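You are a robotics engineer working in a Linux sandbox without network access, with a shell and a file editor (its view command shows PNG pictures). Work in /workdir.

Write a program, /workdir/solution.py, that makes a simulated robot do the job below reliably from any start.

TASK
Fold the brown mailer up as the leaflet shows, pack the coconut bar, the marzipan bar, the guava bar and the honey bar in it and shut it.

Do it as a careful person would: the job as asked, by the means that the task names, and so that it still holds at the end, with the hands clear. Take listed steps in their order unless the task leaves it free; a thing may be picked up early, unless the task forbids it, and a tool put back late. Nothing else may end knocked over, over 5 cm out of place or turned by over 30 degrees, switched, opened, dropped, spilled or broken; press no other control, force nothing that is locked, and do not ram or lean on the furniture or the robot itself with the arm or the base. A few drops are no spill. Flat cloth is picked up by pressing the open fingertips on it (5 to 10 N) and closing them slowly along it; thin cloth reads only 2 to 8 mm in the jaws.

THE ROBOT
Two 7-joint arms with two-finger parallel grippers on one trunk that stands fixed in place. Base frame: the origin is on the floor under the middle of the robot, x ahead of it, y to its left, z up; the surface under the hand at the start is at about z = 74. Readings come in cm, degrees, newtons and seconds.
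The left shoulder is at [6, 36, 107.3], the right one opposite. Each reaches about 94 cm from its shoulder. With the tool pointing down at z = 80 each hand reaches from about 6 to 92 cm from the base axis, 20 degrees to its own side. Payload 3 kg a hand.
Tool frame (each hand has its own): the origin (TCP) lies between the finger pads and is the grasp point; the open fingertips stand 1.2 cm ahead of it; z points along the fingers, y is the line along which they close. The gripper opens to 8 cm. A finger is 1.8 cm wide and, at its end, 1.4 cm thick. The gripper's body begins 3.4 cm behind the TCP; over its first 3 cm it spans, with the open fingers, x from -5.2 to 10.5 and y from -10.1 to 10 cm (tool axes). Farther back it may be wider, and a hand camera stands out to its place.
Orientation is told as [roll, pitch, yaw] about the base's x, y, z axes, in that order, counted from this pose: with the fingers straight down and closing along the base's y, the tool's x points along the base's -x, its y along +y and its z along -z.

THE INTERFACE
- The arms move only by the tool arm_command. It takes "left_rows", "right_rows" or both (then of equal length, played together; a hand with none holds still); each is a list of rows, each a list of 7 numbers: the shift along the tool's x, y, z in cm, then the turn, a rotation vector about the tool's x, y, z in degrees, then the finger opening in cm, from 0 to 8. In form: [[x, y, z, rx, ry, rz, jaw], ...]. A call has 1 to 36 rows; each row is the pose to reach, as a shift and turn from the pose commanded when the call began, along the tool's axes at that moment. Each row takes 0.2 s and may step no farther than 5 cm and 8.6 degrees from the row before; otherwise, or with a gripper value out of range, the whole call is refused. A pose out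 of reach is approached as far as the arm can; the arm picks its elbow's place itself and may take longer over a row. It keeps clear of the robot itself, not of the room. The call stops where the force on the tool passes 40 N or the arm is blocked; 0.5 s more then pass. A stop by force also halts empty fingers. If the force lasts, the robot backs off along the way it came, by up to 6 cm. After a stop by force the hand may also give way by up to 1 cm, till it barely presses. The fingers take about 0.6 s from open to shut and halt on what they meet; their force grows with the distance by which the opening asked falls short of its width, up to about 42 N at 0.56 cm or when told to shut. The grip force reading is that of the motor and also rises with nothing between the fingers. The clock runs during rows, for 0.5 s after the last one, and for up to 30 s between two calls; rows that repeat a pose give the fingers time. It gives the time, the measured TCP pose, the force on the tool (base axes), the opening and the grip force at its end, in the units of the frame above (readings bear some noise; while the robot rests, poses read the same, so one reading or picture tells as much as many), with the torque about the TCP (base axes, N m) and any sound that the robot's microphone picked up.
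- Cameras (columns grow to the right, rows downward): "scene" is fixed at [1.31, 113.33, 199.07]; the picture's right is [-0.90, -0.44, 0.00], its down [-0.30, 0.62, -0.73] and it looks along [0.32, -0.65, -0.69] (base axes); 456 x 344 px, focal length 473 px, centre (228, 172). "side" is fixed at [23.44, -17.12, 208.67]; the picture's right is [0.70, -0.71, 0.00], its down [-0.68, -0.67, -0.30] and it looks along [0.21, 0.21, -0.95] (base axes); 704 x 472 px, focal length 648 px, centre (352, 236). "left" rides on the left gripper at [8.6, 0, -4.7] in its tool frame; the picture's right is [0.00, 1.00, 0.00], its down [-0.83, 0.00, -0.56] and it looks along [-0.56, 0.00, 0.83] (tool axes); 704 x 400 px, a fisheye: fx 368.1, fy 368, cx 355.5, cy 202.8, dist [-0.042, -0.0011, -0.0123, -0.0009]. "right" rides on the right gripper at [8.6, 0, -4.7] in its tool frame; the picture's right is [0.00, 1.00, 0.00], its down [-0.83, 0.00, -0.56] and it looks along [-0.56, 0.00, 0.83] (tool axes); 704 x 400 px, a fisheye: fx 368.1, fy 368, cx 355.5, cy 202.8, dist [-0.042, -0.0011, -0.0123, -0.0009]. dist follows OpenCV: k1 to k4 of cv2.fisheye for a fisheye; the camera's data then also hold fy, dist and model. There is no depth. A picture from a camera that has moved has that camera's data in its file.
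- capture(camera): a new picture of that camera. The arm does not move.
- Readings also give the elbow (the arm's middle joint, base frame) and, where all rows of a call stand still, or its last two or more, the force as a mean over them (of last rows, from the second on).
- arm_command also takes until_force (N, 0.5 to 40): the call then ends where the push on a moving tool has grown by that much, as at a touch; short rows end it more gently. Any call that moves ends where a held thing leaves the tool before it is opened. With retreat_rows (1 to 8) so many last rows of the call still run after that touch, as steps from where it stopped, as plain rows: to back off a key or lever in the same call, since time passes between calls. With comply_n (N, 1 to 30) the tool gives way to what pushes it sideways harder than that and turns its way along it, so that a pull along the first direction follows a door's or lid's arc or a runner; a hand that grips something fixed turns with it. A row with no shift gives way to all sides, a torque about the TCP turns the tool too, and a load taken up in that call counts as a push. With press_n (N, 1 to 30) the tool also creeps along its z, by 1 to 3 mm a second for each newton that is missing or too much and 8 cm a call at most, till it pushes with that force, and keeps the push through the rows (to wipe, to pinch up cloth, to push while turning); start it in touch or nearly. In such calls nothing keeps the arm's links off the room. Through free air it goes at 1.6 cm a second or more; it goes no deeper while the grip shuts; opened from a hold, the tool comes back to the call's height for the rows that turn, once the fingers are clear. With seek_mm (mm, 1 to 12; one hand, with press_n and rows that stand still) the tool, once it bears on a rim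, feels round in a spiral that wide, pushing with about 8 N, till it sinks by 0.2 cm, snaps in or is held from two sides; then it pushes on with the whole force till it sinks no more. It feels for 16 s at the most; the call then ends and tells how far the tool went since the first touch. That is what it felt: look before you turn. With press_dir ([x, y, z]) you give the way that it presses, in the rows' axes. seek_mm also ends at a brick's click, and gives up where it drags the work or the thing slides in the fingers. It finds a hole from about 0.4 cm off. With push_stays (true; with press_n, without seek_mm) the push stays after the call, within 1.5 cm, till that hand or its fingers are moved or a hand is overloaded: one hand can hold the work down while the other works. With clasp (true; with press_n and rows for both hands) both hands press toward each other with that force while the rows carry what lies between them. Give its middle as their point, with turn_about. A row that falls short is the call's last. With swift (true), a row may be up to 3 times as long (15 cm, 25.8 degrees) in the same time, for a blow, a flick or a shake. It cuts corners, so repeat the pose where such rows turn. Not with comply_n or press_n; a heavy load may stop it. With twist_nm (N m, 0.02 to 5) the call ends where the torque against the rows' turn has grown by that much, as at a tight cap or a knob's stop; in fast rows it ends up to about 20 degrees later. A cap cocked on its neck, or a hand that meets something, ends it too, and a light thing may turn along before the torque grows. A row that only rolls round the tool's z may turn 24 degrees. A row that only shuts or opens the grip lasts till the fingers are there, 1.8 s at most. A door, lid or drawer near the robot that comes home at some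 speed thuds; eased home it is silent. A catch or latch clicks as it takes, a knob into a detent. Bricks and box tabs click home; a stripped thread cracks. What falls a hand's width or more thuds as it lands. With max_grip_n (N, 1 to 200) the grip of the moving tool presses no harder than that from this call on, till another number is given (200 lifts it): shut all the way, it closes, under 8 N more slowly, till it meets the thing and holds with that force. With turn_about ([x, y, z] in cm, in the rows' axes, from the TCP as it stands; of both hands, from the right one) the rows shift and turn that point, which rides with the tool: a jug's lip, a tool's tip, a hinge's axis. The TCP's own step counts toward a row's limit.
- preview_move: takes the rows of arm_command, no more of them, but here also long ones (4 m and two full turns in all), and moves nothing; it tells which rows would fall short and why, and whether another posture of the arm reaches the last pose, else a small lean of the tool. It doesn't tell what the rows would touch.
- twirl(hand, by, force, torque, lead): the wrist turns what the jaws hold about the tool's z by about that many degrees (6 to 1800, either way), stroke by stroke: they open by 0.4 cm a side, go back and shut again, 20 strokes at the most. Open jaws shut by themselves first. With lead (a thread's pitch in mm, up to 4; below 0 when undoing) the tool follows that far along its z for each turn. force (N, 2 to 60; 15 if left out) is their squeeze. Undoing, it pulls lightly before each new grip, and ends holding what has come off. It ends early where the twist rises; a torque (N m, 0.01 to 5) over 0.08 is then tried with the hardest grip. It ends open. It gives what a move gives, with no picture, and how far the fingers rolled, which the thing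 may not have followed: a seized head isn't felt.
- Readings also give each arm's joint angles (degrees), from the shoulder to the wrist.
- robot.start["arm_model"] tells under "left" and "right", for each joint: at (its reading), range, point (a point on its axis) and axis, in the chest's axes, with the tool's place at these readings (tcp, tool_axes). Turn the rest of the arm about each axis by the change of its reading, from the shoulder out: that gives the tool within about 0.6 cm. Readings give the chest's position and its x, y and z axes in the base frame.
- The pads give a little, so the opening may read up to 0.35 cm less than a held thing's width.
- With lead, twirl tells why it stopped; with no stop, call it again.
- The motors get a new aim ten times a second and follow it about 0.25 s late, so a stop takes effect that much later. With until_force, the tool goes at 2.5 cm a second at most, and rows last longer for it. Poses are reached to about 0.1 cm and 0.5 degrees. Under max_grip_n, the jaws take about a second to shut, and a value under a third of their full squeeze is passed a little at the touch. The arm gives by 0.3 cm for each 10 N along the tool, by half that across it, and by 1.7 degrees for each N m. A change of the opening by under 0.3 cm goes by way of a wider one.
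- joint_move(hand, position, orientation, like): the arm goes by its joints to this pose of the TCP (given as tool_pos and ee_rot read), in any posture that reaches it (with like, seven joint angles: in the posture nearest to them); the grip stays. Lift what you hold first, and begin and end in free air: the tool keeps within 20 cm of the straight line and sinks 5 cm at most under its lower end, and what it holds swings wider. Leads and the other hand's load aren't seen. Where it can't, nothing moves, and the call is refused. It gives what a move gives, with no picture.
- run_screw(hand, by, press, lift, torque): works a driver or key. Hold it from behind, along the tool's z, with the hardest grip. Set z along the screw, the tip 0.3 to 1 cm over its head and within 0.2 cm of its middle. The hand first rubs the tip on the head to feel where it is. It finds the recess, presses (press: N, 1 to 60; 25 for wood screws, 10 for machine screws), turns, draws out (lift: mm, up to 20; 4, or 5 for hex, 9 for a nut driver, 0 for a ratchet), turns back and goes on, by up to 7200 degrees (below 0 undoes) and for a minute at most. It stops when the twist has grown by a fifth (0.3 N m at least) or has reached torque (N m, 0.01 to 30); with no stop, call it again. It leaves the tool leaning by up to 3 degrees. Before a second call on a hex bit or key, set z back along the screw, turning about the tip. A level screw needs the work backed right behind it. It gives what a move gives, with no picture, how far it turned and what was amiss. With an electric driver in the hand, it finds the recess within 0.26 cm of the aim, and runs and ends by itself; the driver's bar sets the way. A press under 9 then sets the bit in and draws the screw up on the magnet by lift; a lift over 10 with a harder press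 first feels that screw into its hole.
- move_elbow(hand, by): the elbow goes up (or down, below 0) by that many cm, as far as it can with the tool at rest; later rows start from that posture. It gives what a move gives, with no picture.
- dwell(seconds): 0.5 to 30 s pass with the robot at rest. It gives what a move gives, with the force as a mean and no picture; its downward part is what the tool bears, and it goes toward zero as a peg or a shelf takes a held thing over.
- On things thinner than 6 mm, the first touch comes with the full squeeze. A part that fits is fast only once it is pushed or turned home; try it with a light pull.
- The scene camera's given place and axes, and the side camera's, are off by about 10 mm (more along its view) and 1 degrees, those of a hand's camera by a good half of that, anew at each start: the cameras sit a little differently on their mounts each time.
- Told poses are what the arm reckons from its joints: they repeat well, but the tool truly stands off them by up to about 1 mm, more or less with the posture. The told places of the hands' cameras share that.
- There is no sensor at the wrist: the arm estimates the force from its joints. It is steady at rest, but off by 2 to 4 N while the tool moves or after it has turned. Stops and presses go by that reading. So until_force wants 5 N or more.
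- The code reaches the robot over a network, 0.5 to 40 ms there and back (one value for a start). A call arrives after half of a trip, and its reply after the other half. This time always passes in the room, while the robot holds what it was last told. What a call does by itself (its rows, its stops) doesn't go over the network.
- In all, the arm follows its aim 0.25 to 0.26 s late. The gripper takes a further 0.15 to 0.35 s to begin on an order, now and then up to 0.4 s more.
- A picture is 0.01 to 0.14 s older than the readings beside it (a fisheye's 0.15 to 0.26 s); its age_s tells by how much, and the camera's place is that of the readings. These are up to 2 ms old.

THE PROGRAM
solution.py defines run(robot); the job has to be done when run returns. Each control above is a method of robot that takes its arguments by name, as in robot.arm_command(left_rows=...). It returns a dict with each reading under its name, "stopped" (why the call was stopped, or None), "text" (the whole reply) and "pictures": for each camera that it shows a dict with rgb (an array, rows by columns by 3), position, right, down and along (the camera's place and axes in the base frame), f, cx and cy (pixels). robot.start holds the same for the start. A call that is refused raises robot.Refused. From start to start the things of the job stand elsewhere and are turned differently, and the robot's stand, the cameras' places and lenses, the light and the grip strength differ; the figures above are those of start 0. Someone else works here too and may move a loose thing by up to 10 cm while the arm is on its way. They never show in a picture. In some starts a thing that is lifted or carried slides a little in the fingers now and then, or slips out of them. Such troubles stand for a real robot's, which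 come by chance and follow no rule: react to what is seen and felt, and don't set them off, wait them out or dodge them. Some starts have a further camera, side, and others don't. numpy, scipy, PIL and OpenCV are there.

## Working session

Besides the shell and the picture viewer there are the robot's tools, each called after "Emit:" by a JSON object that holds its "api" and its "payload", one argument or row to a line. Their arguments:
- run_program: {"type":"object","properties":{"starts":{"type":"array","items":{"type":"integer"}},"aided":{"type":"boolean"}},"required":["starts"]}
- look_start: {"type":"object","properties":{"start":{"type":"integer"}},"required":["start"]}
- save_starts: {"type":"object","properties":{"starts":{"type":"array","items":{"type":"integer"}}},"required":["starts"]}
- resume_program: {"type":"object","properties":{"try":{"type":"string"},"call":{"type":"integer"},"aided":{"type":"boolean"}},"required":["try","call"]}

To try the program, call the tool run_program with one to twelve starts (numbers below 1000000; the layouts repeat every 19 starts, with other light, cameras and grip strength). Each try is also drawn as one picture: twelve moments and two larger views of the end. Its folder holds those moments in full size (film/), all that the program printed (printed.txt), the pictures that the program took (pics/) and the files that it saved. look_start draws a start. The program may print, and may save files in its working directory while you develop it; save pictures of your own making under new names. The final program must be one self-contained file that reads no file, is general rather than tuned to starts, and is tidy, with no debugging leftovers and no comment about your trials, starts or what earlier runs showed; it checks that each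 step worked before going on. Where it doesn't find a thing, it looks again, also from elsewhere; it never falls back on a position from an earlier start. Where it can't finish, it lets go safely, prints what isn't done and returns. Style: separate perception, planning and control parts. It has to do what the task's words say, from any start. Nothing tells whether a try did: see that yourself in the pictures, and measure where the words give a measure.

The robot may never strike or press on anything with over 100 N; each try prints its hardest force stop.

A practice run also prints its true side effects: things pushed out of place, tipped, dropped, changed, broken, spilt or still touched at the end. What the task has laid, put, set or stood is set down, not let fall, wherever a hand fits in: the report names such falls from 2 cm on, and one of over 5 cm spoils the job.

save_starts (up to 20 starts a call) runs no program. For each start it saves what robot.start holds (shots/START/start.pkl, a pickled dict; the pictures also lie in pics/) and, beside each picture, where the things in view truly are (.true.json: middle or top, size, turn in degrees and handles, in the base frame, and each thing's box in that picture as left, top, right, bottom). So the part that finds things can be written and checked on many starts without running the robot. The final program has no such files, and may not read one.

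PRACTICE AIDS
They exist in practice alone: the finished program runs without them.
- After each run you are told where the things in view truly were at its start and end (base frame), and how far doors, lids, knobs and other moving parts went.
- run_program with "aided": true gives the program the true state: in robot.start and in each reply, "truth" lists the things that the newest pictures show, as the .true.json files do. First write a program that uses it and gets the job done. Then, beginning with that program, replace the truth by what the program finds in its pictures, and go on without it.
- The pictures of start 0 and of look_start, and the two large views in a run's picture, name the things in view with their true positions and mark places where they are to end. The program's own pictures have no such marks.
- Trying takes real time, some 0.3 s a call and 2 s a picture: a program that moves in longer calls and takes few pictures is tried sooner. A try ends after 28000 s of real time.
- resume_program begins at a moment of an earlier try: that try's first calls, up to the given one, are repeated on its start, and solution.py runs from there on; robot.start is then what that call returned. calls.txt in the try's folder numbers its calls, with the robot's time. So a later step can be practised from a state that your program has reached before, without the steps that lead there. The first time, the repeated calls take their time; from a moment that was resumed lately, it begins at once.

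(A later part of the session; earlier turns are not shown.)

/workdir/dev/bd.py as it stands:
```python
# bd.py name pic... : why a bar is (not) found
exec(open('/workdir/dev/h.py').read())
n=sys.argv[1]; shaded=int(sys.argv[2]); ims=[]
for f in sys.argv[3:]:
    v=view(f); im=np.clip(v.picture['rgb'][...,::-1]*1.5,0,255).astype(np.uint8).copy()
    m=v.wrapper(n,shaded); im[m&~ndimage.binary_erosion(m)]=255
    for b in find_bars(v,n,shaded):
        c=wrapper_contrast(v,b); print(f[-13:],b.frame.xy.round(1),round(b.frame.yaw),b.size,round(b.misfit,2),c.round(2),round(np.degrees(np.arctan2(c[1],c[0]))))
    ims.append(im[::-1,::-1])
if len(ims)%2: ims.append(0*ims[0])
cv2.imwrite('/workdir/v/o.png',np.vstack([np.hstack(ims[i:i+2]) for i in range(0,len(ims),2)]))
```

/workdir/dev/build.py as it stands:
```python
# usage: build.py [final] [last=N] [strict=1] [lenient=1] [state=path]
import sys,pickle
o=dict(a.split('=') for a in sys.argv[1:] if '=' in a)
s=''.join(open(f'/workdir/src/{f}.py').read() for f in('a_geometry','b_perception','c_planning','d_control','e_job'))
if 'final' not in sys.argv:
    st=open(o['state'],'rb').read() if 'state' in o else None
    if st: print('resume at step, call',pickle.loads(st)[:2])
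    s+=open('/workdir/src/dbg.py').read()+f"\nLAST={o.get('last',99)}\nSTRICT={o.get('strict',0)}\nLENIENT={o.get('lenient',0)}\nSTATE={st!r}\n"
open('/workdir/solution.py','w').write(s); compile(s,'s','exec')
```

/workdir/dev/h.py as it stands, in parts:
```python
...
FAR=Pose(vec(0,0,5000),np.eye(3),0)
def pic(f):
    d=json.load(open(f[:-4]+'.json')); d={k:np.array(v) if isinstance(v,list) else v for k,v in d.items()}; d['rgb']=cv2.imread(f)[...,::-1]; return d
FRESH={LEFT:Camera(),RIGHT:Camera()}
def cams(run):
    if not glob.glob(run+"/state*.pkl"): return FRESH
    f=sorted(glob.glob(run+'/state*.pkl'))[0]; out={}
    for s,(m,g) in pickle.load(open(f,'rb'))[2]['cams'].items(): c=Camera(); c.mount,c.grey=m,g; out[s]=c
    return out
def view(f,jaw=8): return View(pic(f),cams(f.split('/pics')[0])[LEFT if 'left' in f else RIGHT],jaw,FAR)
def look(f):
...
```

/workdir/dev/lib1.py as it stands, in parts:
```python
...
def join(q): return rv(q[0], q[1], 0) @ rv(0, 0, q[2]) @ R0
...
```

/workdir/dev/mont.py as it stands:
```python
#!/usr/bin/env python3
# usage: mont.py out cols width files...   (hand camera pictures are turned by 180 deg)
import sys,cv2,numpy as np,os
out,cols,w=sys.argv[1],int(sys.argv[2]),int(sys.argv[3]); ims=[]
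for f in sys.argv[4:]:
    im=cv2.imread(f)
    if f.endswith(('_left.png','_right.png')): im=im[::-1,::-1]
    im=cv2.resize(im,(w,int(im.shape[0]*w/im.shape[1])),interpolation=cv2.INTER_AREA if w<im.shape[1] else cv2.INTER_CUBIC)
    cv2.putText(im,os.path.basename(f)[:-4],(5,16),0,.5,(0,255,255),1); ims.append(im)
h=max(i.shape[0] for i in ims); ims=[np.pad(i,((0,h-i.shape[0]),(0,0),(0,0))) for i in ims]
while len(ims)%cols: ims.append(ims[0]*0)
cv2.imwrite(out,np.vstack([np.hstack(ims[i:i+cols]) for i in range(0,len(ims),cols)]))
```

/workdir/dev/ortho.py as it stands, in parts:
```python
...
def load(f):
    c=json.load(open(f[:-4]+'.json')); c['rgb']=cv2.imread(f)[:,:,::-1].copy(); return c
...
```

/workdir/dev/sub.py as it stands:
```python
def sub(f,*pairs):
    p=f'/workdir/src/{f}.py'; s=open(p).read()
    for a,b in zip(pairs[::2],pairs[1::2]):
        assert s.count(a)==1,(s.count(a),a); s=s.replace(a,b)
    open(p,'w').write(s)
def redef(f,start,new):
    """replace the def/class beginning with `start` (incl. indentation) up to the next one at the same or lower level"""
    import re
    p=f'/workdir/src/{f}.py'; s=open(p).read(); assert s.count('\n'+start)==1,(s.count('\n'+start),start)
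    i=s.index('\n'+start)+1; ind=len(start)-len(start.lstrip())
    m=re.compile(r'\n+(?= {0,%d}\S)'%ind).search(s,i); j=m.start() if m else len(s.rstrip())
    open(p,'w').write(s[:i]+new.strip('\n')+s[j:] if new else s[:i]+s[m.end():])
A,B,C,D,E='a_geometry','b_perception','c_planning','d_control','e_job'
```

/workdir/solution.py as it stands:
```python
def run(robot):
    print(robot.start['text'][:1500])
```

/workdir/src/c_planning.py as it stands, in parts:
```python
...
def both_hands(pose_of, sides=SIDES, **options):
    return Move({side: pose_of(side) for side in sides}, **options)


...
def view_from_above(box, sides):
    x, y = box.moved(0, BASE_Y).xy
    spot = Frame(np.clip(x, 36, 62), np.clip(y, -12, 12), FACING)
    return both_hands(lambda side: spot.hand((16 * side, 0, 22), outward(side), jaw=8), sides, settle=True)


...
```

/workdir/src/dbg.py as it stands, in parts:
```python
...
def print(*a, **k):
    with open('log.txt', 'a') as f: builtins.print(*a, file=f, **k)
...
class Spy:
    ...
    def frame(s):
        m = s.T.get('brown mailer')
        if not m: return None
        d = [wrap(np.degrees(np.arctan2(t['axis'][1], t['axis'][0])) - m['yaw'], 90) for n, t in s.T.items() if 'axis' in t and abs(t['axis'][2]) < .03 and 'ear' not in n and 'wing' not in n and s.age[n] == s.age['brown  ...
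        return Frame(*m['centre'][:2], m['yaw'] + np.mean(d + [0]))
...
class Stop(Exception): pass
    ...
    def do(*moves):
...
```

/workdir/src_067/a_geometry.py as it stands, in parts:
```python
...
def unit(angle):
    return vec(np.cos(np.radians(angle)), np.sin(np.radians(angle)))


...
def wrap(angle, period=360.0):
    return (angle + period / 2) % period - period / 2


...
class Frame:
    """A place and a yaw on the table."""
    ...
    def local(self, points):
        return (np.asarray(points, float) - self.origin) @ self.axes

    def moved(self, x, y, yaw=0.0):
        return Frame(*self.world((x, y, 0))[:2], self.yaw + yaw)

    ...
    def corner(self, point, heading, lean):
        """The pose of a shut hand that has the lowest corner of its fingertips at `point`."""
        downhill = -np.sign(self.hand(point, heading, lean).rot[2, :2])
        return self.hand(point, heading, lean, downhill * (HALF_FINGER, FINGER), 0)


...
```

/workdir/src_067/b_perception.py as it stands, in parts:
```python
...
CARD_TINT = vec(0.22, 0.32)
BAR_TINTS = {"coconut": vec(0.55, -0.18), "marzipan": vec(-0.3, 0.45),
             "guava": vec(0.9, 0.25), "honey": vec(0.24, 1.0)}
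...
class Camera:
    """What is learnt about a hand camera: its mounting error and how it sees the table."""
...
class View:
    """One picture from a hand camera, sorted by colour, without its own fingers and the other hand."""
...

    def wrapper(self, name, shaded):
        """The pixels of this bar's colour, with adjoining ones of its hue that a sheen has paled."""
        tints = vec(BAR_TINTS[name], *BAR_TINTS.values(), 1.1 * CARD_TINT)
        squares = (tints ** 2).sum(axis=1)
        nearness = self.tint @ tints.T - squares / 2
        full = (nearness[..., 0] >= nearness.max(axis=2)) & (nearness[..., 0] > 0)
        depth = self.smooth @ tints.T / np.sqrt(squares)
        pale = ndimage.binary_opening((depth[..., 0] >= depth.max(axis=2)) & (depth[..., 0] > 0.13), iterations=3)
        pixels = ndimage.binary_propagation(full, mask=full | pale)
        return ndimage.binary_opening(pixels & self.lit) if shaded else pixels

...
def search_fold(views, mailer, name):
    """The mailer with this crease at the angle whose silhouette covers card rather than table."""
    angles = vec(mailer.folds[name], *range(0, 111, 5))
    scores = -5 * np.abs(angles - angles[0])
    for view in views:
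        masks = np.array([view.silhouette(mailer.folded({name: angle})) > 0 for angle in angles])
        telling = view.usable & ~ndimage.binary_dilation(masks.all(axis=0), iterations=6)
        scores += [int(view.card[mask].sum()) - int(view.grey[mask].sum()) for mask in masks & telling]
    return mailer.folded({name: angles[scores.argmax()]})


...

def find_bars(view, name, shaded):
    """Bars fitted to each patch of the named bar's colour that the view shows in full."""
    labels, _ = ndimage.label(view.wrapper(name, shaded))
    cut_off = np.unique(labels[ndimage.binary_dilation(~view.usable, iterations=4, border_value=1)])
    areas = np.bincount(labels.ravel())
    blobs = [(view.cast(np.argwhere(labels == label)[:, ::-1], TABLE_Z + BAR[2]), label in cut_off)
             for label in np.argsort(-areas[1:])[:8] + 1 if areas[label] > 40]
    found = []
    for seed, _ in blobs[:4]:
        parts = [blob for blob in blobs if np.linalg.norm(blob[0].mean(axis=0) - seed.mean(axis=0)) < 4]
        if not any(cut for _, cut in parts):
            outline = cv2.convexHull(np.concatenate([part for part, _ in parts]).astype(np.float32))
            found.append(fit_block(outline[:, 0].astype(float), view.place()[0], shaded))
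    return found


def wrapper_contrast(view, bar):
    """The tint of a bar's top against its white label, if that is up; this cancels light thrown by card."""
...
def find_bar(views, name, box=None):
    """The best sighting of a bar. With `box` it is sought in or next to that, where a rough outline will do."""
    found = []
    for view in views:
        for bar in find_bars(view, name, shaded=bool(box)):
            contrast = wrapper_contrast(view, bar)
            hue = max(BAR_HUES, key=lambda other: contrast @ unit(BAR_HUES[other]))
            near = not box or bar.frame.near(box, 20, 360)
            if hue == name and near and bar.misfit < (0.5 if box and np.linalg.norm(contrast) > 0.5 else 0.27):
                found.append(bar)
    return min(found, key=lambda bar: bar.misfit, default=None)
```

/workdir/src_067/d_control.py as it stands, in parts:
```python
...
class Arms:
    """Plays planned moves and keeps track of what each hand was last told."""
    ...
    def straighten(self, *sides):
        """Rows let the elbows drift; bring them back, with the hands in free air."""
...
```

View /workdir/v/o2.png

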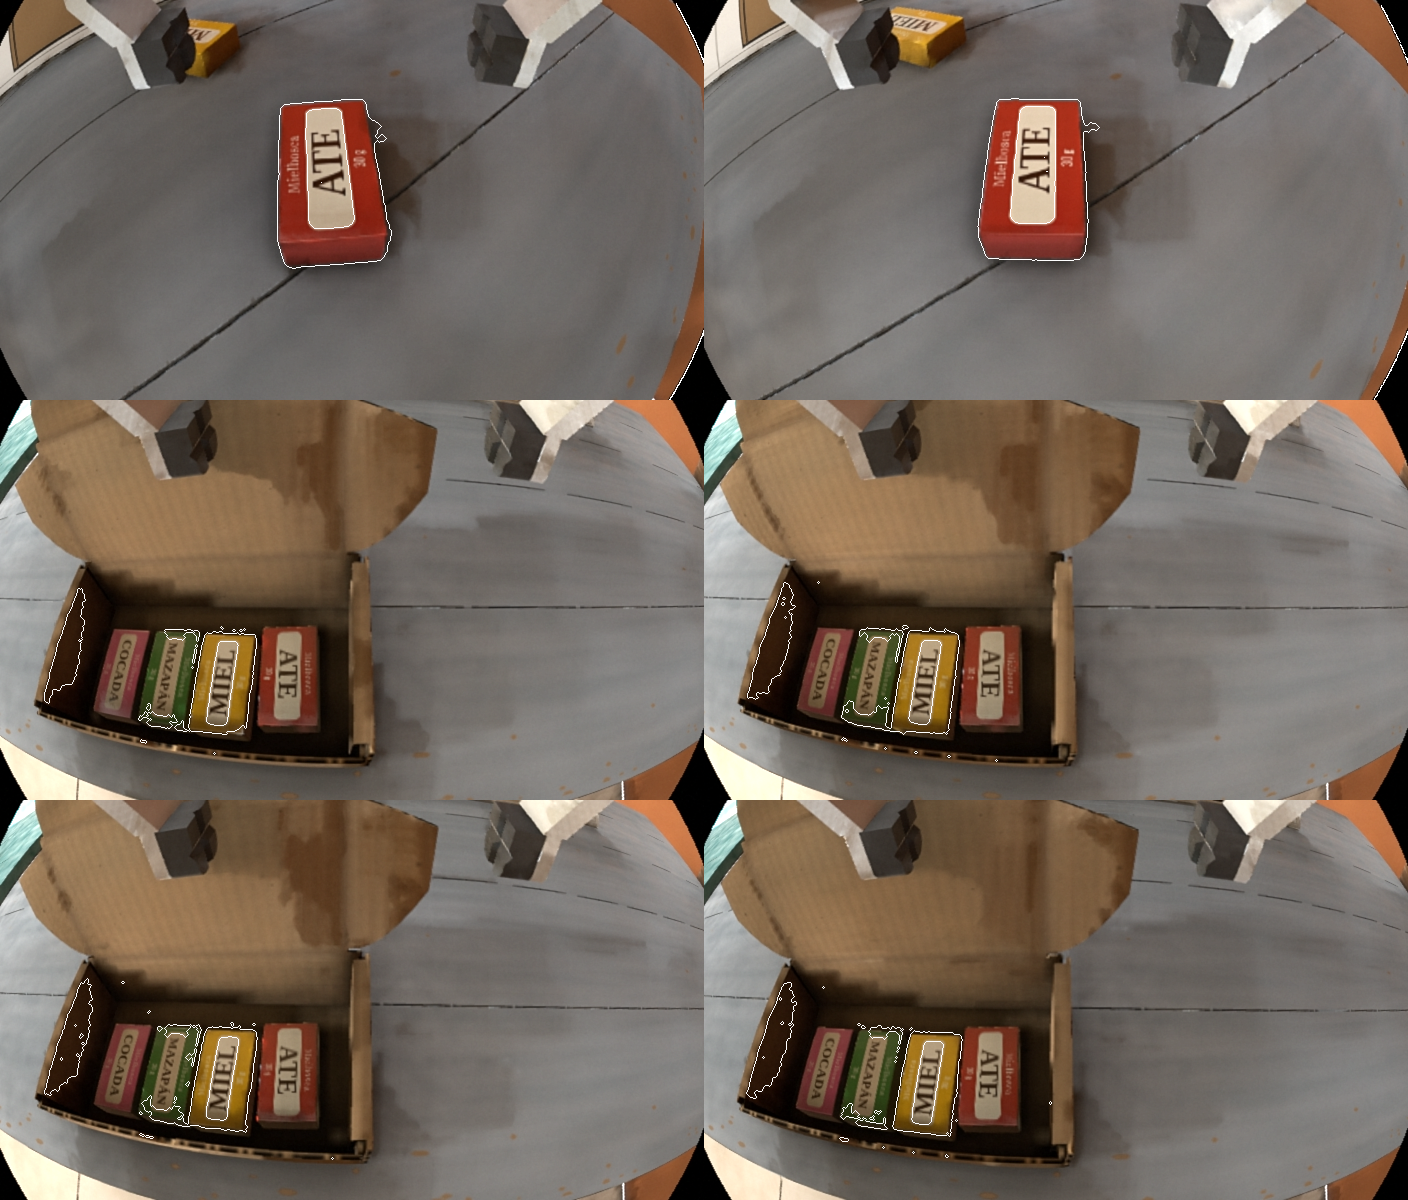

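```bash
cd /workdir && python3 - <<'E'
s=open('dev/h.py').read()
s=s.replace('''FRESH={LEFT:Camera(),RIGHT:Camera()}
''','').replace('''    if not glob.glob(run+"/state*.pkl"): return FRESH
''','''    if not glob.glob(run+"/state*.pkl"):
        out={s:Camera() for s in SIDES}
        for s in SIDES: View(pic(sorted(glob.glob(f'{run}/pics/*_{HAND[s]}.png'))[1]),out[s],8,FAR)
        return out
''').replace('def cams(run):','import functools\n@functools.cache\ndef cams(run):')
open('dev/h.py','w').write(s)
E
P=runs/068_start1010/pics; Q=runs/068_start1008/pics; python3 dev/bd.py guava 0 $P/291_right.png $P/402_right.png; cp v/o.png v/o1.png; python3 dev/bd.py honey 1 $Q/347_right.png $Q/513_right.png; python3 -c "
import cv2,numpy as np
cv2.imwrite('v/o2.png',cv2.resize(np.vstack([cv2.imread('v/o1.png'),cv2.imread('v/o.png')]),None,fx=.7,fy=.7,interpolation=cv2.INTER_AREA))"; nproc
```

```text
291_right.png [ 61.4 -34.8] 138 [6.  3.2 1.7] 0.29 [1.12 0.36] 18
402_right.png [ 61.4 -34.8] 137 [6.  3.2 1.7] 0.26 [1.1  0.35] 18
347_right.png [48.4  1.1] 95 [6.  3.2 1.7] 0.6 [0.18 0.38] 64
347_right.png [49.5 12.8] 4 [6.  3.2 1.7] 0.79 [0.61 0.8 ] 52
347_right.png [48.4  1.1] 95 [6.  3.2 1.7] 0.6 [0.18 0.38] 64
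513_right.png [47.9 -1.3] 1 [6.  3.2 1.7] 0.08 [0.2  1.22] 81
513_right.png [49.8 12.7] 2 [6.  3.2 1.7] 0.79 [0.6  0.81] 53
513_right.png [45.4  2.5] 85 [6.  3.2 1.7] 0.74 [ 0.4  -0.13] -18
513_right.png [50.7  2.1] 68 [6.  3.2 1.7] 0.83 [0.28 0.09] 18
2
```

View /workdir/v/o2.png

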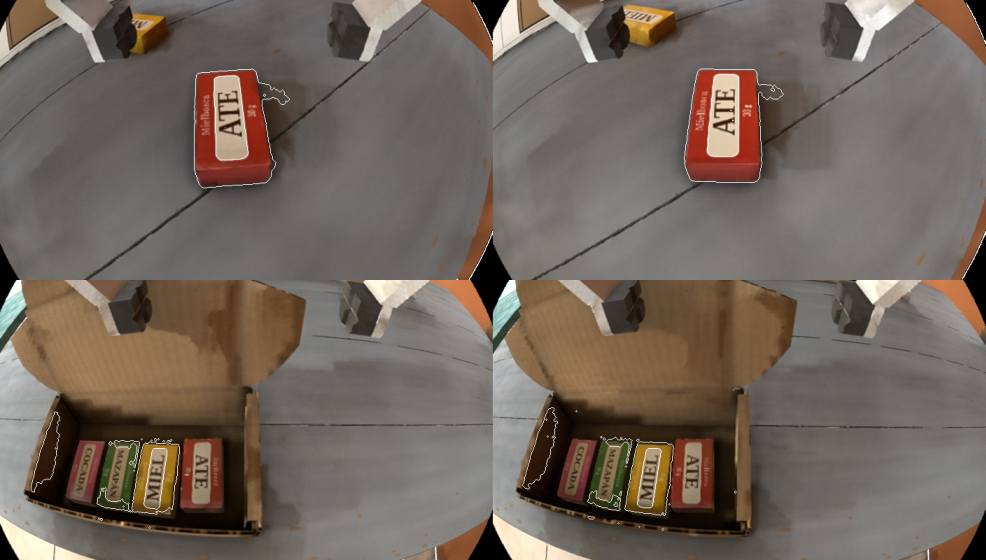

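```bash
cd /workdir && cat > dev/bt2.py <<'E'
# bar finder on close views and box views: bt2.py out.pkl batches...
exec(open('/workdir/dev/h.py').read())
import re,multiprocessing
def one(R):
    out={}
    for f in sorted(f for f in glob.glob(R+'/pics/*.png') if re.search('left|right',f))[8:]:
        p=json.load(open(f[:-4]+'.json')); x,y,z=p['position']; al=vec(*p['along'])
        if abs(z-85.4)<.25 and abs(al[2]+.826)<.02:
            v=view(f); tcp=vec(x,y)+8.6*al[:2]/np.linalg.norm(al[:2]); r={}
            for n in (('coconut','marzipan') if 'left' in f else ('guava','honey')):
                b=find_bar([v],n)
                if b and np.linalg.norm(b.frame.xy-tcp)<4: r[n]=(*(b.frame.xy-tcp),wrap(b.frame.yaw-np.degrees(np.arctan2(al[1],al[0])),180),b.size[1],b.misfit)
            out['close',f]=r
        if abs(z-94.9)<.25 and al[0]>.5 and 6<abs(y)<12:
            v=view(f); s=LEFT if 'left' in f else RIGHT; box=Frame(x,y,np.degrees(np.arctan2(al[1],al[0]))-90).moved(-9*s,8.1); r={}
            for n in BAR_TINTS:
                b=find_bar([v],n,box)
                if b: r[n]=(*box.local(b.frame.origin)[:2],wrap(b.frame.yaw-box.yaw-90,180),b.size[1],b.misfit)
            out['box',f]=r
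    return out
with multiprocessing.Pool() as p: res=p.map(one,sorted(sum([glob.glob(f'/workdir/runs/{b}_*') for b in sys.argv[2:]],[])))
pickle.dump({k:v for r in res for k,v in r.items()},open(sys.argv[1],'wb'))
E
cat > dev/bt3.py <<'E'
import pickle,sys,numpy as np
np.set_printoptions(precision=2,suppress=True,linewidth=200)
SL=dict(coconut=-5.5,marzipan=-1.8,guava=5.6,honey=1.9)
for f in sys.argv[1:]:
    D=pickle.load(open(f,'rb')); print(f)
    C={k[1]:v for k,v in D.items() if k[0]=='close'}; a=np.array([x for v in C.values() for x in v.values()])
    print(' close',len(C),'none',[k[14:].replace('/pics','') for k,v in C.items() if not v][:6],sum(not v for v in C.values()),'side',(a[:,3]<3).sum(),'misfit',np.percentile(a[:,4],[50,90,100]))
    for n,h in (('coconut','left'),('marzipan','left'),('guava','right'),('honey','right'),('coconut','right'),('marzipan','right')):
        B={k[1]:v for k,v in D.items() if k[0]=='box' and h in k[1]}; a=np.array([v[n] for v in B.values() if n in v]); ok=abs(a[:,0]-SL[n])<1.5
        print(' box',n,h,len(B),len(a),'far',(~ok).sum(),'side',(a[:,3]<3).sum(),'dx',np.percentile(a[ok,0]-SL[n],[0,10,50,90,100]),'y',np.percentile(a[ok,1],[0,50,100]),'yaw',np.percentile(abs(a[ok,2]),[90,100]),'misfit',np.percentile(a[ok,4],[50,90,100]))
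E
time python3 dev/bt2.py /tmp/old.pkl 067 068 && python3 - <<'E'
exec(open('dev/sub.py').read())
redef(B,'    def wrapper','''    def wrappers(self, name):
        """Masks of this bar's colour: plain, with what a sheen has paled, and in light thrown by card."""
        tints = vec(BAR_TINTS[name], *BAR_TINTS.values(), 1.1 * CARD_TINT)
        squares = (tints ** 2).sum(axis=1)

        def wins(scores, least=0):
            return (scores[..., 0] >= scores.max(axis=2)) & (scores[..., 0] > least)

        plain, browned = (wins((self.tint - cast * CARD_TINT) @ tints.T - squares / 2) for cast in (0, 0.7))
        pale = ndimage.binary_opening(wins(self.smooth @ tints.T / np.sqrt(squares), 0.13), iterations=3)
        return plain, ndimage.binary_propagation(plain, mask=plain | pale), browned
''')
sub(B,'''def find_bars(view, name, shaded):
    """Bars fitted to each patch of the named bar's colour that the view shows in full."""
    labels, _ = ndimage.label(view.wrapper(name, shaded))
''','''def find_bars(view, mask, shaded):
    """Bars fitted to each patch of the mask that the view shows in full."""
    labels, _ = ndimage.label(ndimage.binary_opening(mask & view.lit) if shaded else mask)
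''','''    for view in views:
        for bar in find_bars(view, name, shaded=bool(box)):
''','''    for view in views:
        for bar in itertools.chain(*[find_bars(view, mask, bool(box)) for mask in view.wrappers(name)]):
''')
E
sed -n '/def wrappers/,/def silhouette/p' src/b_perception.py; time python3 dev/bt2.py /tmp/new.pkl 067 068; python3 dev/bt3.py /tmp/old.pkl /tmp/new.pkl
```

```text
    def wrappers(self, name):
        """Masks of this bar's colour: plain, with what a sheen has paled, and in light thrown by card."""
        tints = vec(BAR_TINTS[name], *BAR_TINTS.values(), 1.1 * CARD_TINT)
        squares = (tints ** 2).sum(axis=1)

        def wins(scores, least=0):
            return (scores[..., 0] >= scores.max(axis=2)) & (scores[..., 0] > least)

        plain, browned = (wins((self.tint - cast * CARD_TINT) @ tints.T - squares / 2) for cast in (0, 0.7))
        pale = ndimage.binary_opening(wins(self.smooth @ tints.T / np.sqrt(squares), 0.13), iterations=3)
        return plain, ndimage.binary_propagation(plain, mask=plain | pale), browned

    def sample(self, image, pixels, unseen=np.nan, order=1):
        where = [pixels[..., 1], pixels[..., 0]]
        values = ndimage.map_coordinates(image.astype(np.float32), where, order=order)
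        return np.where(ndimage.map_coordinates(self.usable, where, order=0), values, unseen)

    def silhouette(self, mailer):
/tmp/old.pkl
 close 141 none ['067_start111/031_right.png', '067_start112/030_right.png', '067_start116/031_left.png', '068_start1008/288_left.png', '068_start1008/314_right.png', '068_start1008/380_right.png'] 26 side 0 misfit [0.06 0.15 0.26]
 box coconut left 74 74 far 0 side 0 dx [-0.96 -0.47 -0.05  0.16  0.43] y [-1.66 -0.94 -0.45] yaw [1.13 2.22] misfit [0.07 0.1  0.15]
 box marzipan left 74 36 far 0 side 0 dx [-0.82 -0.44 -0.04  0.13  0.32] y [-1.48 -0.83 -0.28] yaw [1.9  2.64] misfit [0.08 0.13 0.29]
 box guava right 84 82 far 0 side 0 dx [-1.29 -0.82 -0.06  0.21  0.64] y [-1.56 -0.83  0.1 ] yaw [2.94 5.96] misfit [0.07 0.09 0.11]
 box honey right 84 41 far 4 side 0 dx [-1.25 -0.88 -0.16  0.24  0.67] y [-1.44 -0.86  0.26] yaw [3.16 5.74] misfit [0.08 0.13 0.18]
 box coconut right 84 74 far 4 side 0 dx [-1.4  -1.15  0.    0.31  1.37] y [-1.62 -1.06  0.32] yaw [ 3.26 14.33] misfit [0.08 0.33 0.49]
 box marzipan right 84 82 far 2 side 0 dx [-1.44 -0.92  0.05  0.61  1.02] y [-1.72 -1.02  0.25] yaw [1.97 5.53] misfit [0.07 0.19 0.26]
/tmp/new.pkl
 close 141 none ['067_start111/031_right.png', '067_start112/030_right.png', '067_start116/031_left.png', '068_start1008/288_left.png', '068_start1008/380_right.png', '068_start1008/414_right.png'] 9 side 0 misfit [0.05 0.12 0.26]
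 box coconut left 74 74 far 0 side 0 dx [-0.96 -0.48 -0.04  0.14  0.43] y [-1.66 -0.92 -0.44] yaw [1.1  2.22] misfit [0.06 0.1  0.15]
 box marzipan left 74 36 far 0 side 0 dx [-0.83 -0.43 -0.04  0.15  0.33] y [-1.44 -0.8  -0.25] yaw [2.04 2.53] misfit [0.08 0.11 0.29]
 box guava right 84 82 far 0 side 0 dx [-1.27 -0.8  -0.06  0.21  0.64] y [-1.56 -0.83  0.1 ] yaw [2.94 5.96] misfit [0.07 0.09 0.11]
 box honey right 84 46 far 3 side 0 dx [-1.26 -0.82 -0.12  0.1   0.67] y [-1.44 -0.92  0.22] yaw [1.98 2.28] misfit [0.07 0.09 0.12]
 box coconut right 84 84 far 4 side 0 dx [-1.4  -1.06 -0.03  0.62  1.37] y [-1.62 -1.    0.33] yaw [2.44 3.91] misfit [0.06 0.13 0.28]
 box marzipan right 84 84 far 2 side 0 dx [-1.44 -0.94  0.05  0.59  1.04] y [-1.69 -1.01  0.29] yaw [2.69 5.19] misfit [0.06 0.16 0.26]
real	0m47.624s
user	1m27.660s
sys	0m3.724s

real	1m31.143s
user	2m50.616s
sys	0m4.051s
```

```bash
cd /workdir && python3 dev/mont.py v/m1.png 3 400 $(python3 -c "
import pickle
print(*[k[1] for k,v in pickle.load(open('/tmp/new.pkl','rb')).items() if k[0]=='close' and not v])"); python3 -c "
import pickle,numpy as np
D=pickle.load(open('/tmp/new.pkl','rb'))
print(*[k[1][14:] for k,v in D.items() if k[0]=='close' and not v])
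for k,v in D.items():
    if k[0]=='box' and '1008' in k[1] or k[0]=='close' and v and max(x[4] for x in v.values())>.17: print(k[1][14:],{n[0]:np.round(x,2).tolist() for n,x in v.items()} if k[0]=='close' else {n[0]:round(float(x[0]),1) for n,x in v.items()})"; python3 dev/bt.py 067 068
```

```text
067_start111/pics/031_right.png 067_start112/pics/030_right.png 067_start116/pics/031_left.png 068_start1008/pics/288_left.png 068_start1008/pics/380_right.png 068_start1008/pics/414_right.png 068_start1013/pics/265_left.png 068_start1015/pics/030_left.png 068_start1015/pics/064_left.png
067_start112/pics/038_right.png {'h': [0.52, 0.18, -2.52, 3.2, 0.26]}
068_start1008/pics/279_left.png {'c': -5.5}
068_start1008/pics/281_left.png {'c': -5.5}
068_start1008/pics/305_left.png {'c': -5.1, 'm': -1.5}
068_start1008/pics/307_left.png {'c': -5.1, 'm': -1.5}
068_start1008/pics/326_right.png {'c': -5.7, 'm': -1.9, 'g': 5.5}
068_start1008/pics/327_right.png {'c': -5.7, 'm': -1.9, 'g': 5.5}
068_start1008/pics/346_right.png {'c': -5.6, 'm': -1.8, 'g': 5.7, 'h': 1.9}
068_start1008/pics/347_right.png {'c': -5.6, 'm': -1.8, 'g': 5.7, 'h': 1.8}
068_start1008/pics/446_right.png {'c': -5.7, 'm': -1.9, 'g': 5.5, 'h': 1.7}
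068_start1008/pics/447_right.png {'c': -5.7, 'm': -1.9, 'g': 5.5, 'h': 1.7}
068_start1008/pics/480_right.png {'c': -5.6, 'm': -1.8, 'g': 5.6, 'h': 1.8}
068_start1008/pics/481_right.png {'c': -5.6, 'm': -1.8, 'g': 5.6, 'h': 1.8}
068_start1008/pics/512_right.png {'c': -5.7, 'm': -1.9, 'g': 5.5, 'h': 1.9}
068_start1008/pics/513_right.png {'c': -5.7, 'm': -1.9, 'g': 5.5, 'h': 1.9}
068_start1013/pics/329_right.png {'h': [-1.04, -0.34, 0.42, 3.2, 0.18]}
survey coconut:63/5 marzipan:61/4 guava:54/1 honey:34/0
box coconut:86/0 marzipan:64/0 guava:44/0 honey:22/2
067_start104/pics/349_right.png honey [-11.0, 2.0] 0.49
067_start108/pics/350_right.png honey [-11.0, 2.0] 0.35
068_start1010/pics/006_left.png guava [61.0, -33.0]
068_start1011/pics/003_right.png marzipan [57.0, 38.0]
068_start1011/pics/007_right.png coconut [46.0, 41.0]
068_start1012/pics/003_right.png coconut [56.0, 35.0]
068_start1013/pics/003_right.png coconut [49.0, 26.0]
068_start1013/pics/003_right.png marzipan [59.0, 30.0]
068_start1014/pics/003_right.png coconut [62.0, 26.0]
068_start1014/pics/003_right.png marzipan [49.0, 29.0]
```

View /workdir/v/m1.png

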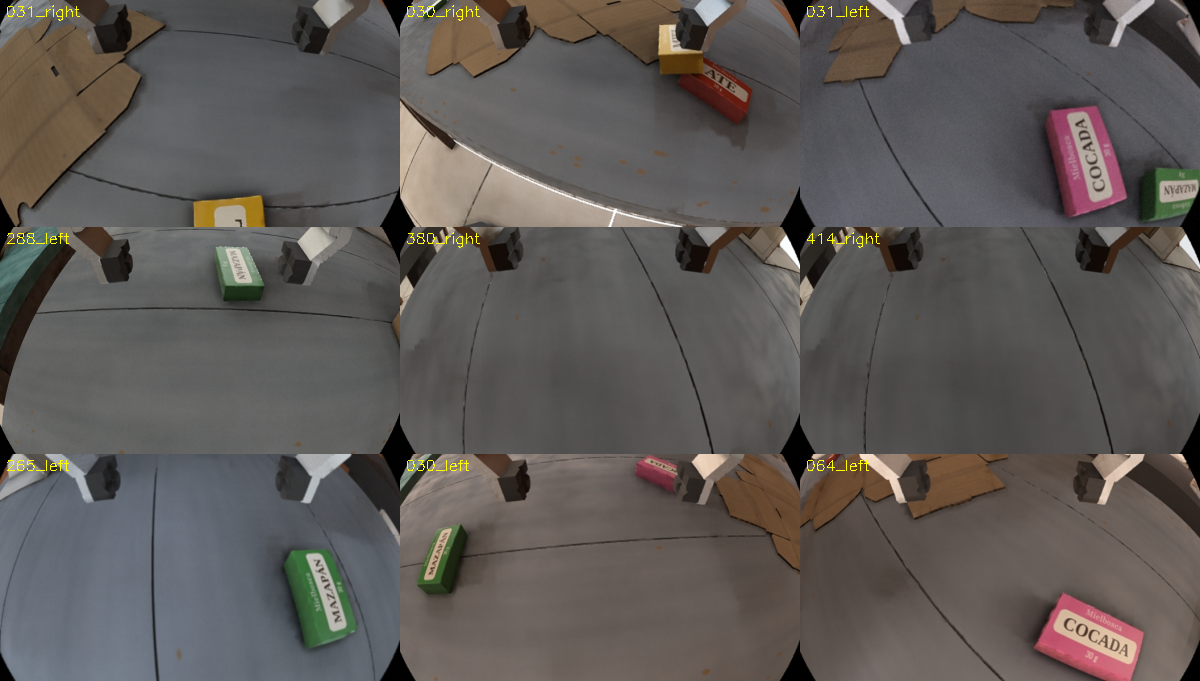

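```bash
cd /workdir && cat > /tmp/hue.py <<'E'
exec(open('/workdir/dev/h.py').read())
import collections,multiprocessing
D=pickle.load(open('/tmp/new.pkl','rb'))
def one(k):
    f=k[1]; v=view(f); p=v.picture; al=p['along']; out=[]
    box=Frame(*p['position'][:2],np.degrees(np.arctan2(al[1],al[0]))-90).moved(9 if 'left' in f else -9,8.1) if k[0]=='box' else None
    for n in D[k]:
        b=find_bar([v],n,box); c=wrapper_contrast(v,b); out.append((k[0],n,wrap(np.degrees(np.arctan2(c[1],c[0]))-BAR_HUES[n]),np.linalg.norm(c),b.misfit,D[k][n][0]))
    return out
with multiprocessing.Pool() as p: R=sum(p.map(one,list(D)),[])
for k in('close','box'):
    for n in BAR_TINTS:
        a=np.array([r[2:] for r in R if r[:2]==(k,n)]); print(k,n,len(a),np.percentile(a[:,0],[0,5,50,95,100]).round(),np.percentile(a[:,1],[0,50,100]))
print([np.round(r[2:],2) for r in R if r[:2]==('box','honey') and r[5]<0])
E
python3 /tmp/hue.py; for d in runs/067_*; do tail -n 8 $d/log.txt | grep -B2 -A0 "^  look" | head -0; grep -v look $d/log.txt | tail -n 6 | sed -n 2p; done
```

```text
close coconut 33 [-7. -6. -5. -5. -4.] [0.7  0.84 0.91]
close marzipan 32 [-1.  0.  3.  7.  9.] [0.58 0.84 0.91]
close guava 41 [-11.  -9.   3.   8.   9.] [0.22 1.17 1.33]
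close honey 26 [-7. -5. -0.  1.  2.] [0.62 1.48 1.96]
box coconut 158 [-6. -5. -3.  2.  7.] [0.39 0.72 0.87]
box marzipan 120 [-19. -13.  -2.   1.   2.] [0.48 0.77 0.91]
box guava 82 [-6. -4.  0.  5.  6.] [0.73 0.91 1.2 ]
box honey 46 [-32.  -2.  -1.   1.   1.] [0.96 1.34 1.74]
[array([-31.63,   0.96,   0.49, -11.27]), array([-30.37,   1.17,   0.35, -11.34])]
    .381/1 l[-1,-1,6]j8.00 r[-1,-3,-2]j7.97 [-0.0,0.0,-0.4]  T=85 L=94
    .391/1 l[-2,0,8]j7.99 r[-1,2,1]j7.95 [-0.0,0.0,-0.5]  L=94 T=84
    .373/1 l[-1,1,6]j7.96 r[-2,7,0]j8.00 [-0.2,-0.1,-0.2]  L=93 T=86
    .385/1 l[-1,-3,9]j7.97 r[-2,0,2]j7.99 [-0.1,0.1,0.0]  T=84 L=95
    .404/1 l[-3,-2,5]j7.99 r[-2,0,-1]j8.00 [-0.0,0.1,-0.1]  T=86 L=93
    .402/1 l[0,-2,8]j7.97 r[0,0,0]j7.97 [-0.0,0.1,-0.1]  T=84 L=94
    .439/1 l[-3,0,5]j7.99 r[0,1,3]j7.99 [0.0,-0.1,-0.2]  T=84 L=95
    .421/1 l[-2,-3,8]j7.99 r[1,-1,1]j7.99 [-0.0,-0.0,-0.0]  L=93 T=86
    .360/1 l[-3,0,6]j7.99 r[2,3,-4]j7.96 [0.1,-0.1,-0.1]  L=94 T=85
    .459/1 l[-1,2,2]j7.98 r[-5,-5,0]j7.96 [0.0,0.0,-0.3]  L=94 T=85
```

```bash
cd /workdir && tail -n 22 runs/068_start1014/calls.txt | awk '{printf "%s:%s:%s ", $1,$2,substr($4,1,1)}'; python3 dev/mont.py v/m1.png 3 420 $(ls runs/068_start1014/pics/*.png | tail -n 6); cat dev/reh.py
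```

```text
375:699.7:a 376:704.4:a 377:706.1:a 378:708.5:a 379:709.8:a 380:711.9:a 381:711.9:c 382:712.0:c 383:715.1:a 384:719.7:a 385:721.0:a 386:722.4:a 387:725.7:a 388:728.2:a 389:728.2:c 390:728.3:c 391:731.4:a 392:735.9:a 393:737.2:a 394:739.8:a 395:739.8:c 396:739.9:c def run(robot):
    global TABLE_Z, require
    TABLE_Z=77.; require=lambda *a:None
    k=int(os.getcwd().split('start')[-1].split('_')[0])//19; edge,POSTURE[0],POSTURE[2]=VAR[k]; print(VAR[k])
    job=Job(robot); a=job.arms; job.table=Frame(edge,0,-90); job.mailer=Mailer(edge_place(job.table) if 2 in STEPS else work_place(job.table)); out=[]; cnt=[0]
    job.slide_to_edge=lambda:job.inspect(); job.approach=lambda plan:a.do(*plan()); job.views=lambda *a:[]
    globals()['track_mailer']=lambda v,m,c:(m,1)
    def margin():
        P={s:a.pose(s) for s in SIDES}; W={s:p.pos-20*p.rot[:,2] for s,p in P.items()}; d=W[1]-W[-1]
        if np.linalg.norm(d)>36: return 9
        d=P[-1].rot.T@d/np.linalg.norm(d); t=robot.preview_move(left_rows=[[*map(float,d*i),0,0,0,4] for i in range(1,7)])['text']
        m=re.search(r'row (\d+): the arm would meet the other',t); return int(m.group(1))-1 if m else 9
    def do(*moves):
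        for i,m in enumerate(moves):
            rows=a._rows(m); n=max(map(len,rows.values())); worst=9; bad=''; st=max(3,int(6/m.step)); st=min(st,20)
            for j in range(0,n,st):
                try: a._play(Move({s:r[j:j+st] for s,r in rows.items()}))
                except Trouble: pass
                x=re.search(r'(\w)\w+ hand out[^(]*\(row \d+: ([^)]*)',a.reading['text'])
                if x or a.reading['stopped']: bad=a.reading['stopped'] or x.group(1)+':'+x.group(2).replace('the arm would meet the','')[:34]
                worst=min(worst,margin())
            if worst<5 or bad: out.append(f'{cnt[0]}.{i}/{len(moves)}:{worst}'+(f'[{bad}]' if bad else ''))
        cnt[0]+=1; return True
    a.do=do
    for i,(t,step) in enumerate(job.steps()):
        if i in STEPS:
            out.clear(); cnt[0]=0; step(); print(i,t[:22],*out,'J3',*[round(a.reading[HAND[s]+'_joint angles'][2]) for s in SIDES])
```

View /workdir/v/m1.png

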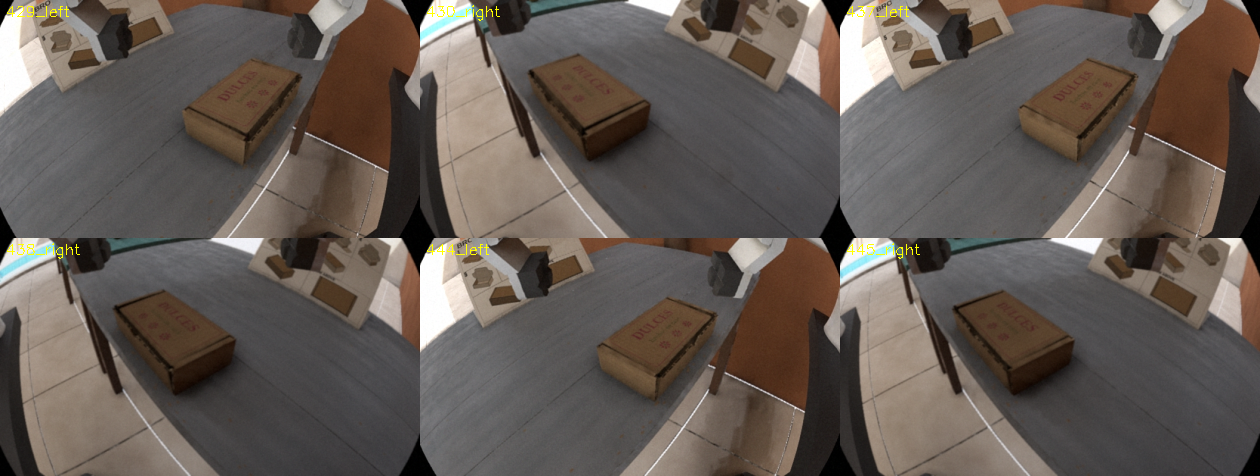

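```bash
cd /workdir && python3 - <<'E'
exec(open('dev/sub.py').read())
sub(B,'''            hue = max(BAR_HUES, key=lambda other: contrast @ unit(BAR_HUES[other]))
            near = not box or bar.frame.near(box, 20, 360)
            if hue == name and near and bar.misfit''','''            alike = abs(wrap(np.degrees(np.arctan2(*contrast[::-1])) - BAR_HUES[name])) < 22
            near = not box or bar.frame.near(box, 20, 360)
            if alike and near and bar.misfit''')
E
python3 dev/build.py final; cat >> solution.py <<'E'

def run(robot):
    a=Arms(robot)
    J=lambda: ' '.join(str([round(a.reading[HAND[s]+'_joint angles'][i]) for i in (2,4,5)]).replace(' ','') for s in SIDES)
    for tw in (0,20,40):
        for xs in ((33,33),(37,37),(44,44),(52,52),(36,48),(48,36)):
            a.do(view_from_above(Frame(min(xs),0,-90),SIDES)); a.straighten(*SIDES)
            def over(z,dx=0): return both_hands(lambda s: Frame(xs[s>0]+dx,-10*s,FACING).corner((0,0,z),(50+tw)*s-90,24*unit(tw)*(s,1)),settle=True)
            try: a.do(over(7,6),over(2.6,6),over(2.6)); print(tw,xs,J(),'short' in a.reading['text']); a.do(over(8))
            except Trouble as t: print(tw,xs,t,J())
E
```

```text
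(no output)
```

Emit:
{"api": "run_program", "payload": {
  "starts": [4],
  "aided": true
}}

```text
start 4: the program ran to its end; ended at 162 s after 103 calls; force stops 0; side effects: none; picture: runs/071_start4/film.png
truly, at the start (base frame, cm): brown mailer middle [49.1, 5.4, 74.1], turned 109.0 degrees; coconut bar middle [46.3, 37.9, 74.8], turned -159.0 degrees; brown mailer inside top [48.7, 5.3, 74.3], turned 109.0 degrees; marzipan bar middle [56.1, 35.6, 74.8], turned -8.0 degrees; guava bar middle [61.3, -23.9, 74.8], turned 163.0 degrees; honey bar middle [41.5, -31.4, 74.8], turned -162.0 degrees; brown mailer left inner wall middle [55.0, -11.3, 74.1], turned to -0.0 degrees (shut 90.0, open 0.0); brown mailer left wall top middle [54.1, -8.8, 74.1], turned to -0.0 degrees (shut 90.0, open 0.0); brown mailer left back ear middle [45.9, -8.1, 74.1], turned to 0.0 degrees (shut 90.0, open 0.0); brown mailer left outer wall middle [53.2, -6.2, 74.1], turned to -0.0 degrees (shut 90.0, open 0.0); brown mailer left lid wing middle [38.3, -9.4, 74.1], turned to 0.0 degrees (shut 90.0, open 0.0); brown mailer right inner wall middle [43.2, 22.2, 74.1], turned to 0.0 degrees (shut 90.0, open 0.0); brown mailer right wall top middle [44.1, 19.7, 74.1], turned to 0.0 degrees (shut 90.0, open 0.0); brown mailer right outer wall middle [45.0, 17.1, 74.1], turned to -0.0 degrees (shut 90.0, open 0.0); brown mailer right front ear middle [52.3, 19.0, 74.1], turned to -0.0 degrees (shut 90.0, open 0.0); brown mailer left front ear middle [60.0, -3.1, 74.1], turned to -0.0 degrees (shut 90.0, open 0.0)
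truly, at the end (base frame, cm): brown mailer middle [49.1, 5.4, 74.1], turned 109.0 degrees; coconut bar middle [46.3, 37.9, 74.8], turned -159.0 degrees; brown mailer inside top [48.7, 5.3, 74.3], turned 109.0 degrees; marzipan bar middle [56.1, 35.6, 74.8], turned -8.0 degrees; guava bar middle [61.3, -23.9, 74.8], turned 163.0 degrees; honey bar middle [41.5, -31.4, 74.8], turned -162.0 degrees; brown mailer left lid wing middle [38.3, -9.4, 74.1], turned to 0.0 degrees (shut 90.0, open 0.0); brown mailer right outer wall middle [45.0, 17.1, 74.1], turned to -0.0 degrees (shut 90.0, open 0.0); brown mailer back wall middle [41.9, 2.9, 74.1], turned to -0.0 degrees (shut 90.0, open 0.0); brown mailer front wall middle [56.3, 8.0, 74.1], turned to 0.0 degrees (shut 90.0, open 0.0); brown mailer right back ear middle [38.2, 14.0, 74.1], turned to 0.0 degrees (shut 90.0, open 0.0); brown mailer lid middle [34.9, 0.5, 74.1], turned to -0.0 degrees (shut 90.0, open 0.0); brown mailer tuck flap middle [28.2, -1.8, 74.1], turned to -0.0 degrees (shut 90.0, open 0.0); brown mailer right wall top middle [44.1, 19.7, 74.1], turned to 0.0 degrees (shut 90.0, open 0.0); brown mailer right front ear middle [52.3, 19.0, 74.1], turned to -0.0 degrees (shut 90.0, open 0.0); brown mailer left back ear middle [45.9, -8.1, 74.1], turned to 0.0 degrees (shut 90.0, open 0.0)
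truly, parts that move: brown mailer left inner wall turns from 90 (shut) to 0 (open) degrees: -0 at the start, -0 to -0 on the way, -0 at the end; brown mailer left wall top turns from 90 (shut) to 0 (open) degrees: -0 at the start, -0 to -0 on the way, -0 at the end; brown mailer left back ear turns from 90 (shut) to 0 (open) degrees: 0 at the start, 0 to 0 on the way, 0 at the end; brown mailer left outer wall turns from 90 (shut) to 0 (open) degrees: -0 at the start, -0 to -0 on the way, -0 at the end; brown mailer left lid wing turns from 90 (shut) to 0 (open) degrees: 0 at the start, 0 to 0 on the way, 0 at the end; brown mailer right inner wall turns from 90 (shut) to 0 (open) degrees: 0 at the start, 0 to 0 on the way, 0 at the end; brown mailer right wall top turns from 90 (shut) to 0 (open) degrees: 0 at the start, 0 to 0 on the way, 0 at the end; brown mailer right outer wall turns from 90 (shut) to 0 (open) degrees: -0 at the start, -0 to -0 on the way, -0 at the end
0 (33, 33) [25,109,10] [24,108,10] False
0 (37, 37) [47,92,0] [48,95,-1] False
0 (44, 44) [44,52,2] [44,52,2] False
0 (52, 52) [36,24,8] [36,25,8] False
0 (36, 48) [33,99,6] [33,50,8] False
0 (48, 36) [39,36,5] [42,101,2] False
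20 (33, 33) [28,82,14] [27,81,15] False
20 (37, 37) [35,64,12] [36,65,12] False
20 (44, 44) [39,33,13] [39,34,14] False
20 (52, 52) [36,14,20] [35,16,20] False
20 (36, 48) [31,72,13] [26,40,20] False
20 (48, 36) [30,32,18] [36,69,12] False
40 (33, 33) [39,50,17] [39,49,17] False
40 (37, 37) [26,47,22] [27,47,22] False
40 (44, 44) [27,29,26] [27,30,26] False
40 (52, 52) [27,17,32] [27,17,33] False
40 (36, 48) [37,41,19] [30,19,28] False
40 (48, 36) [22,28,30] [40,37,18] False
```

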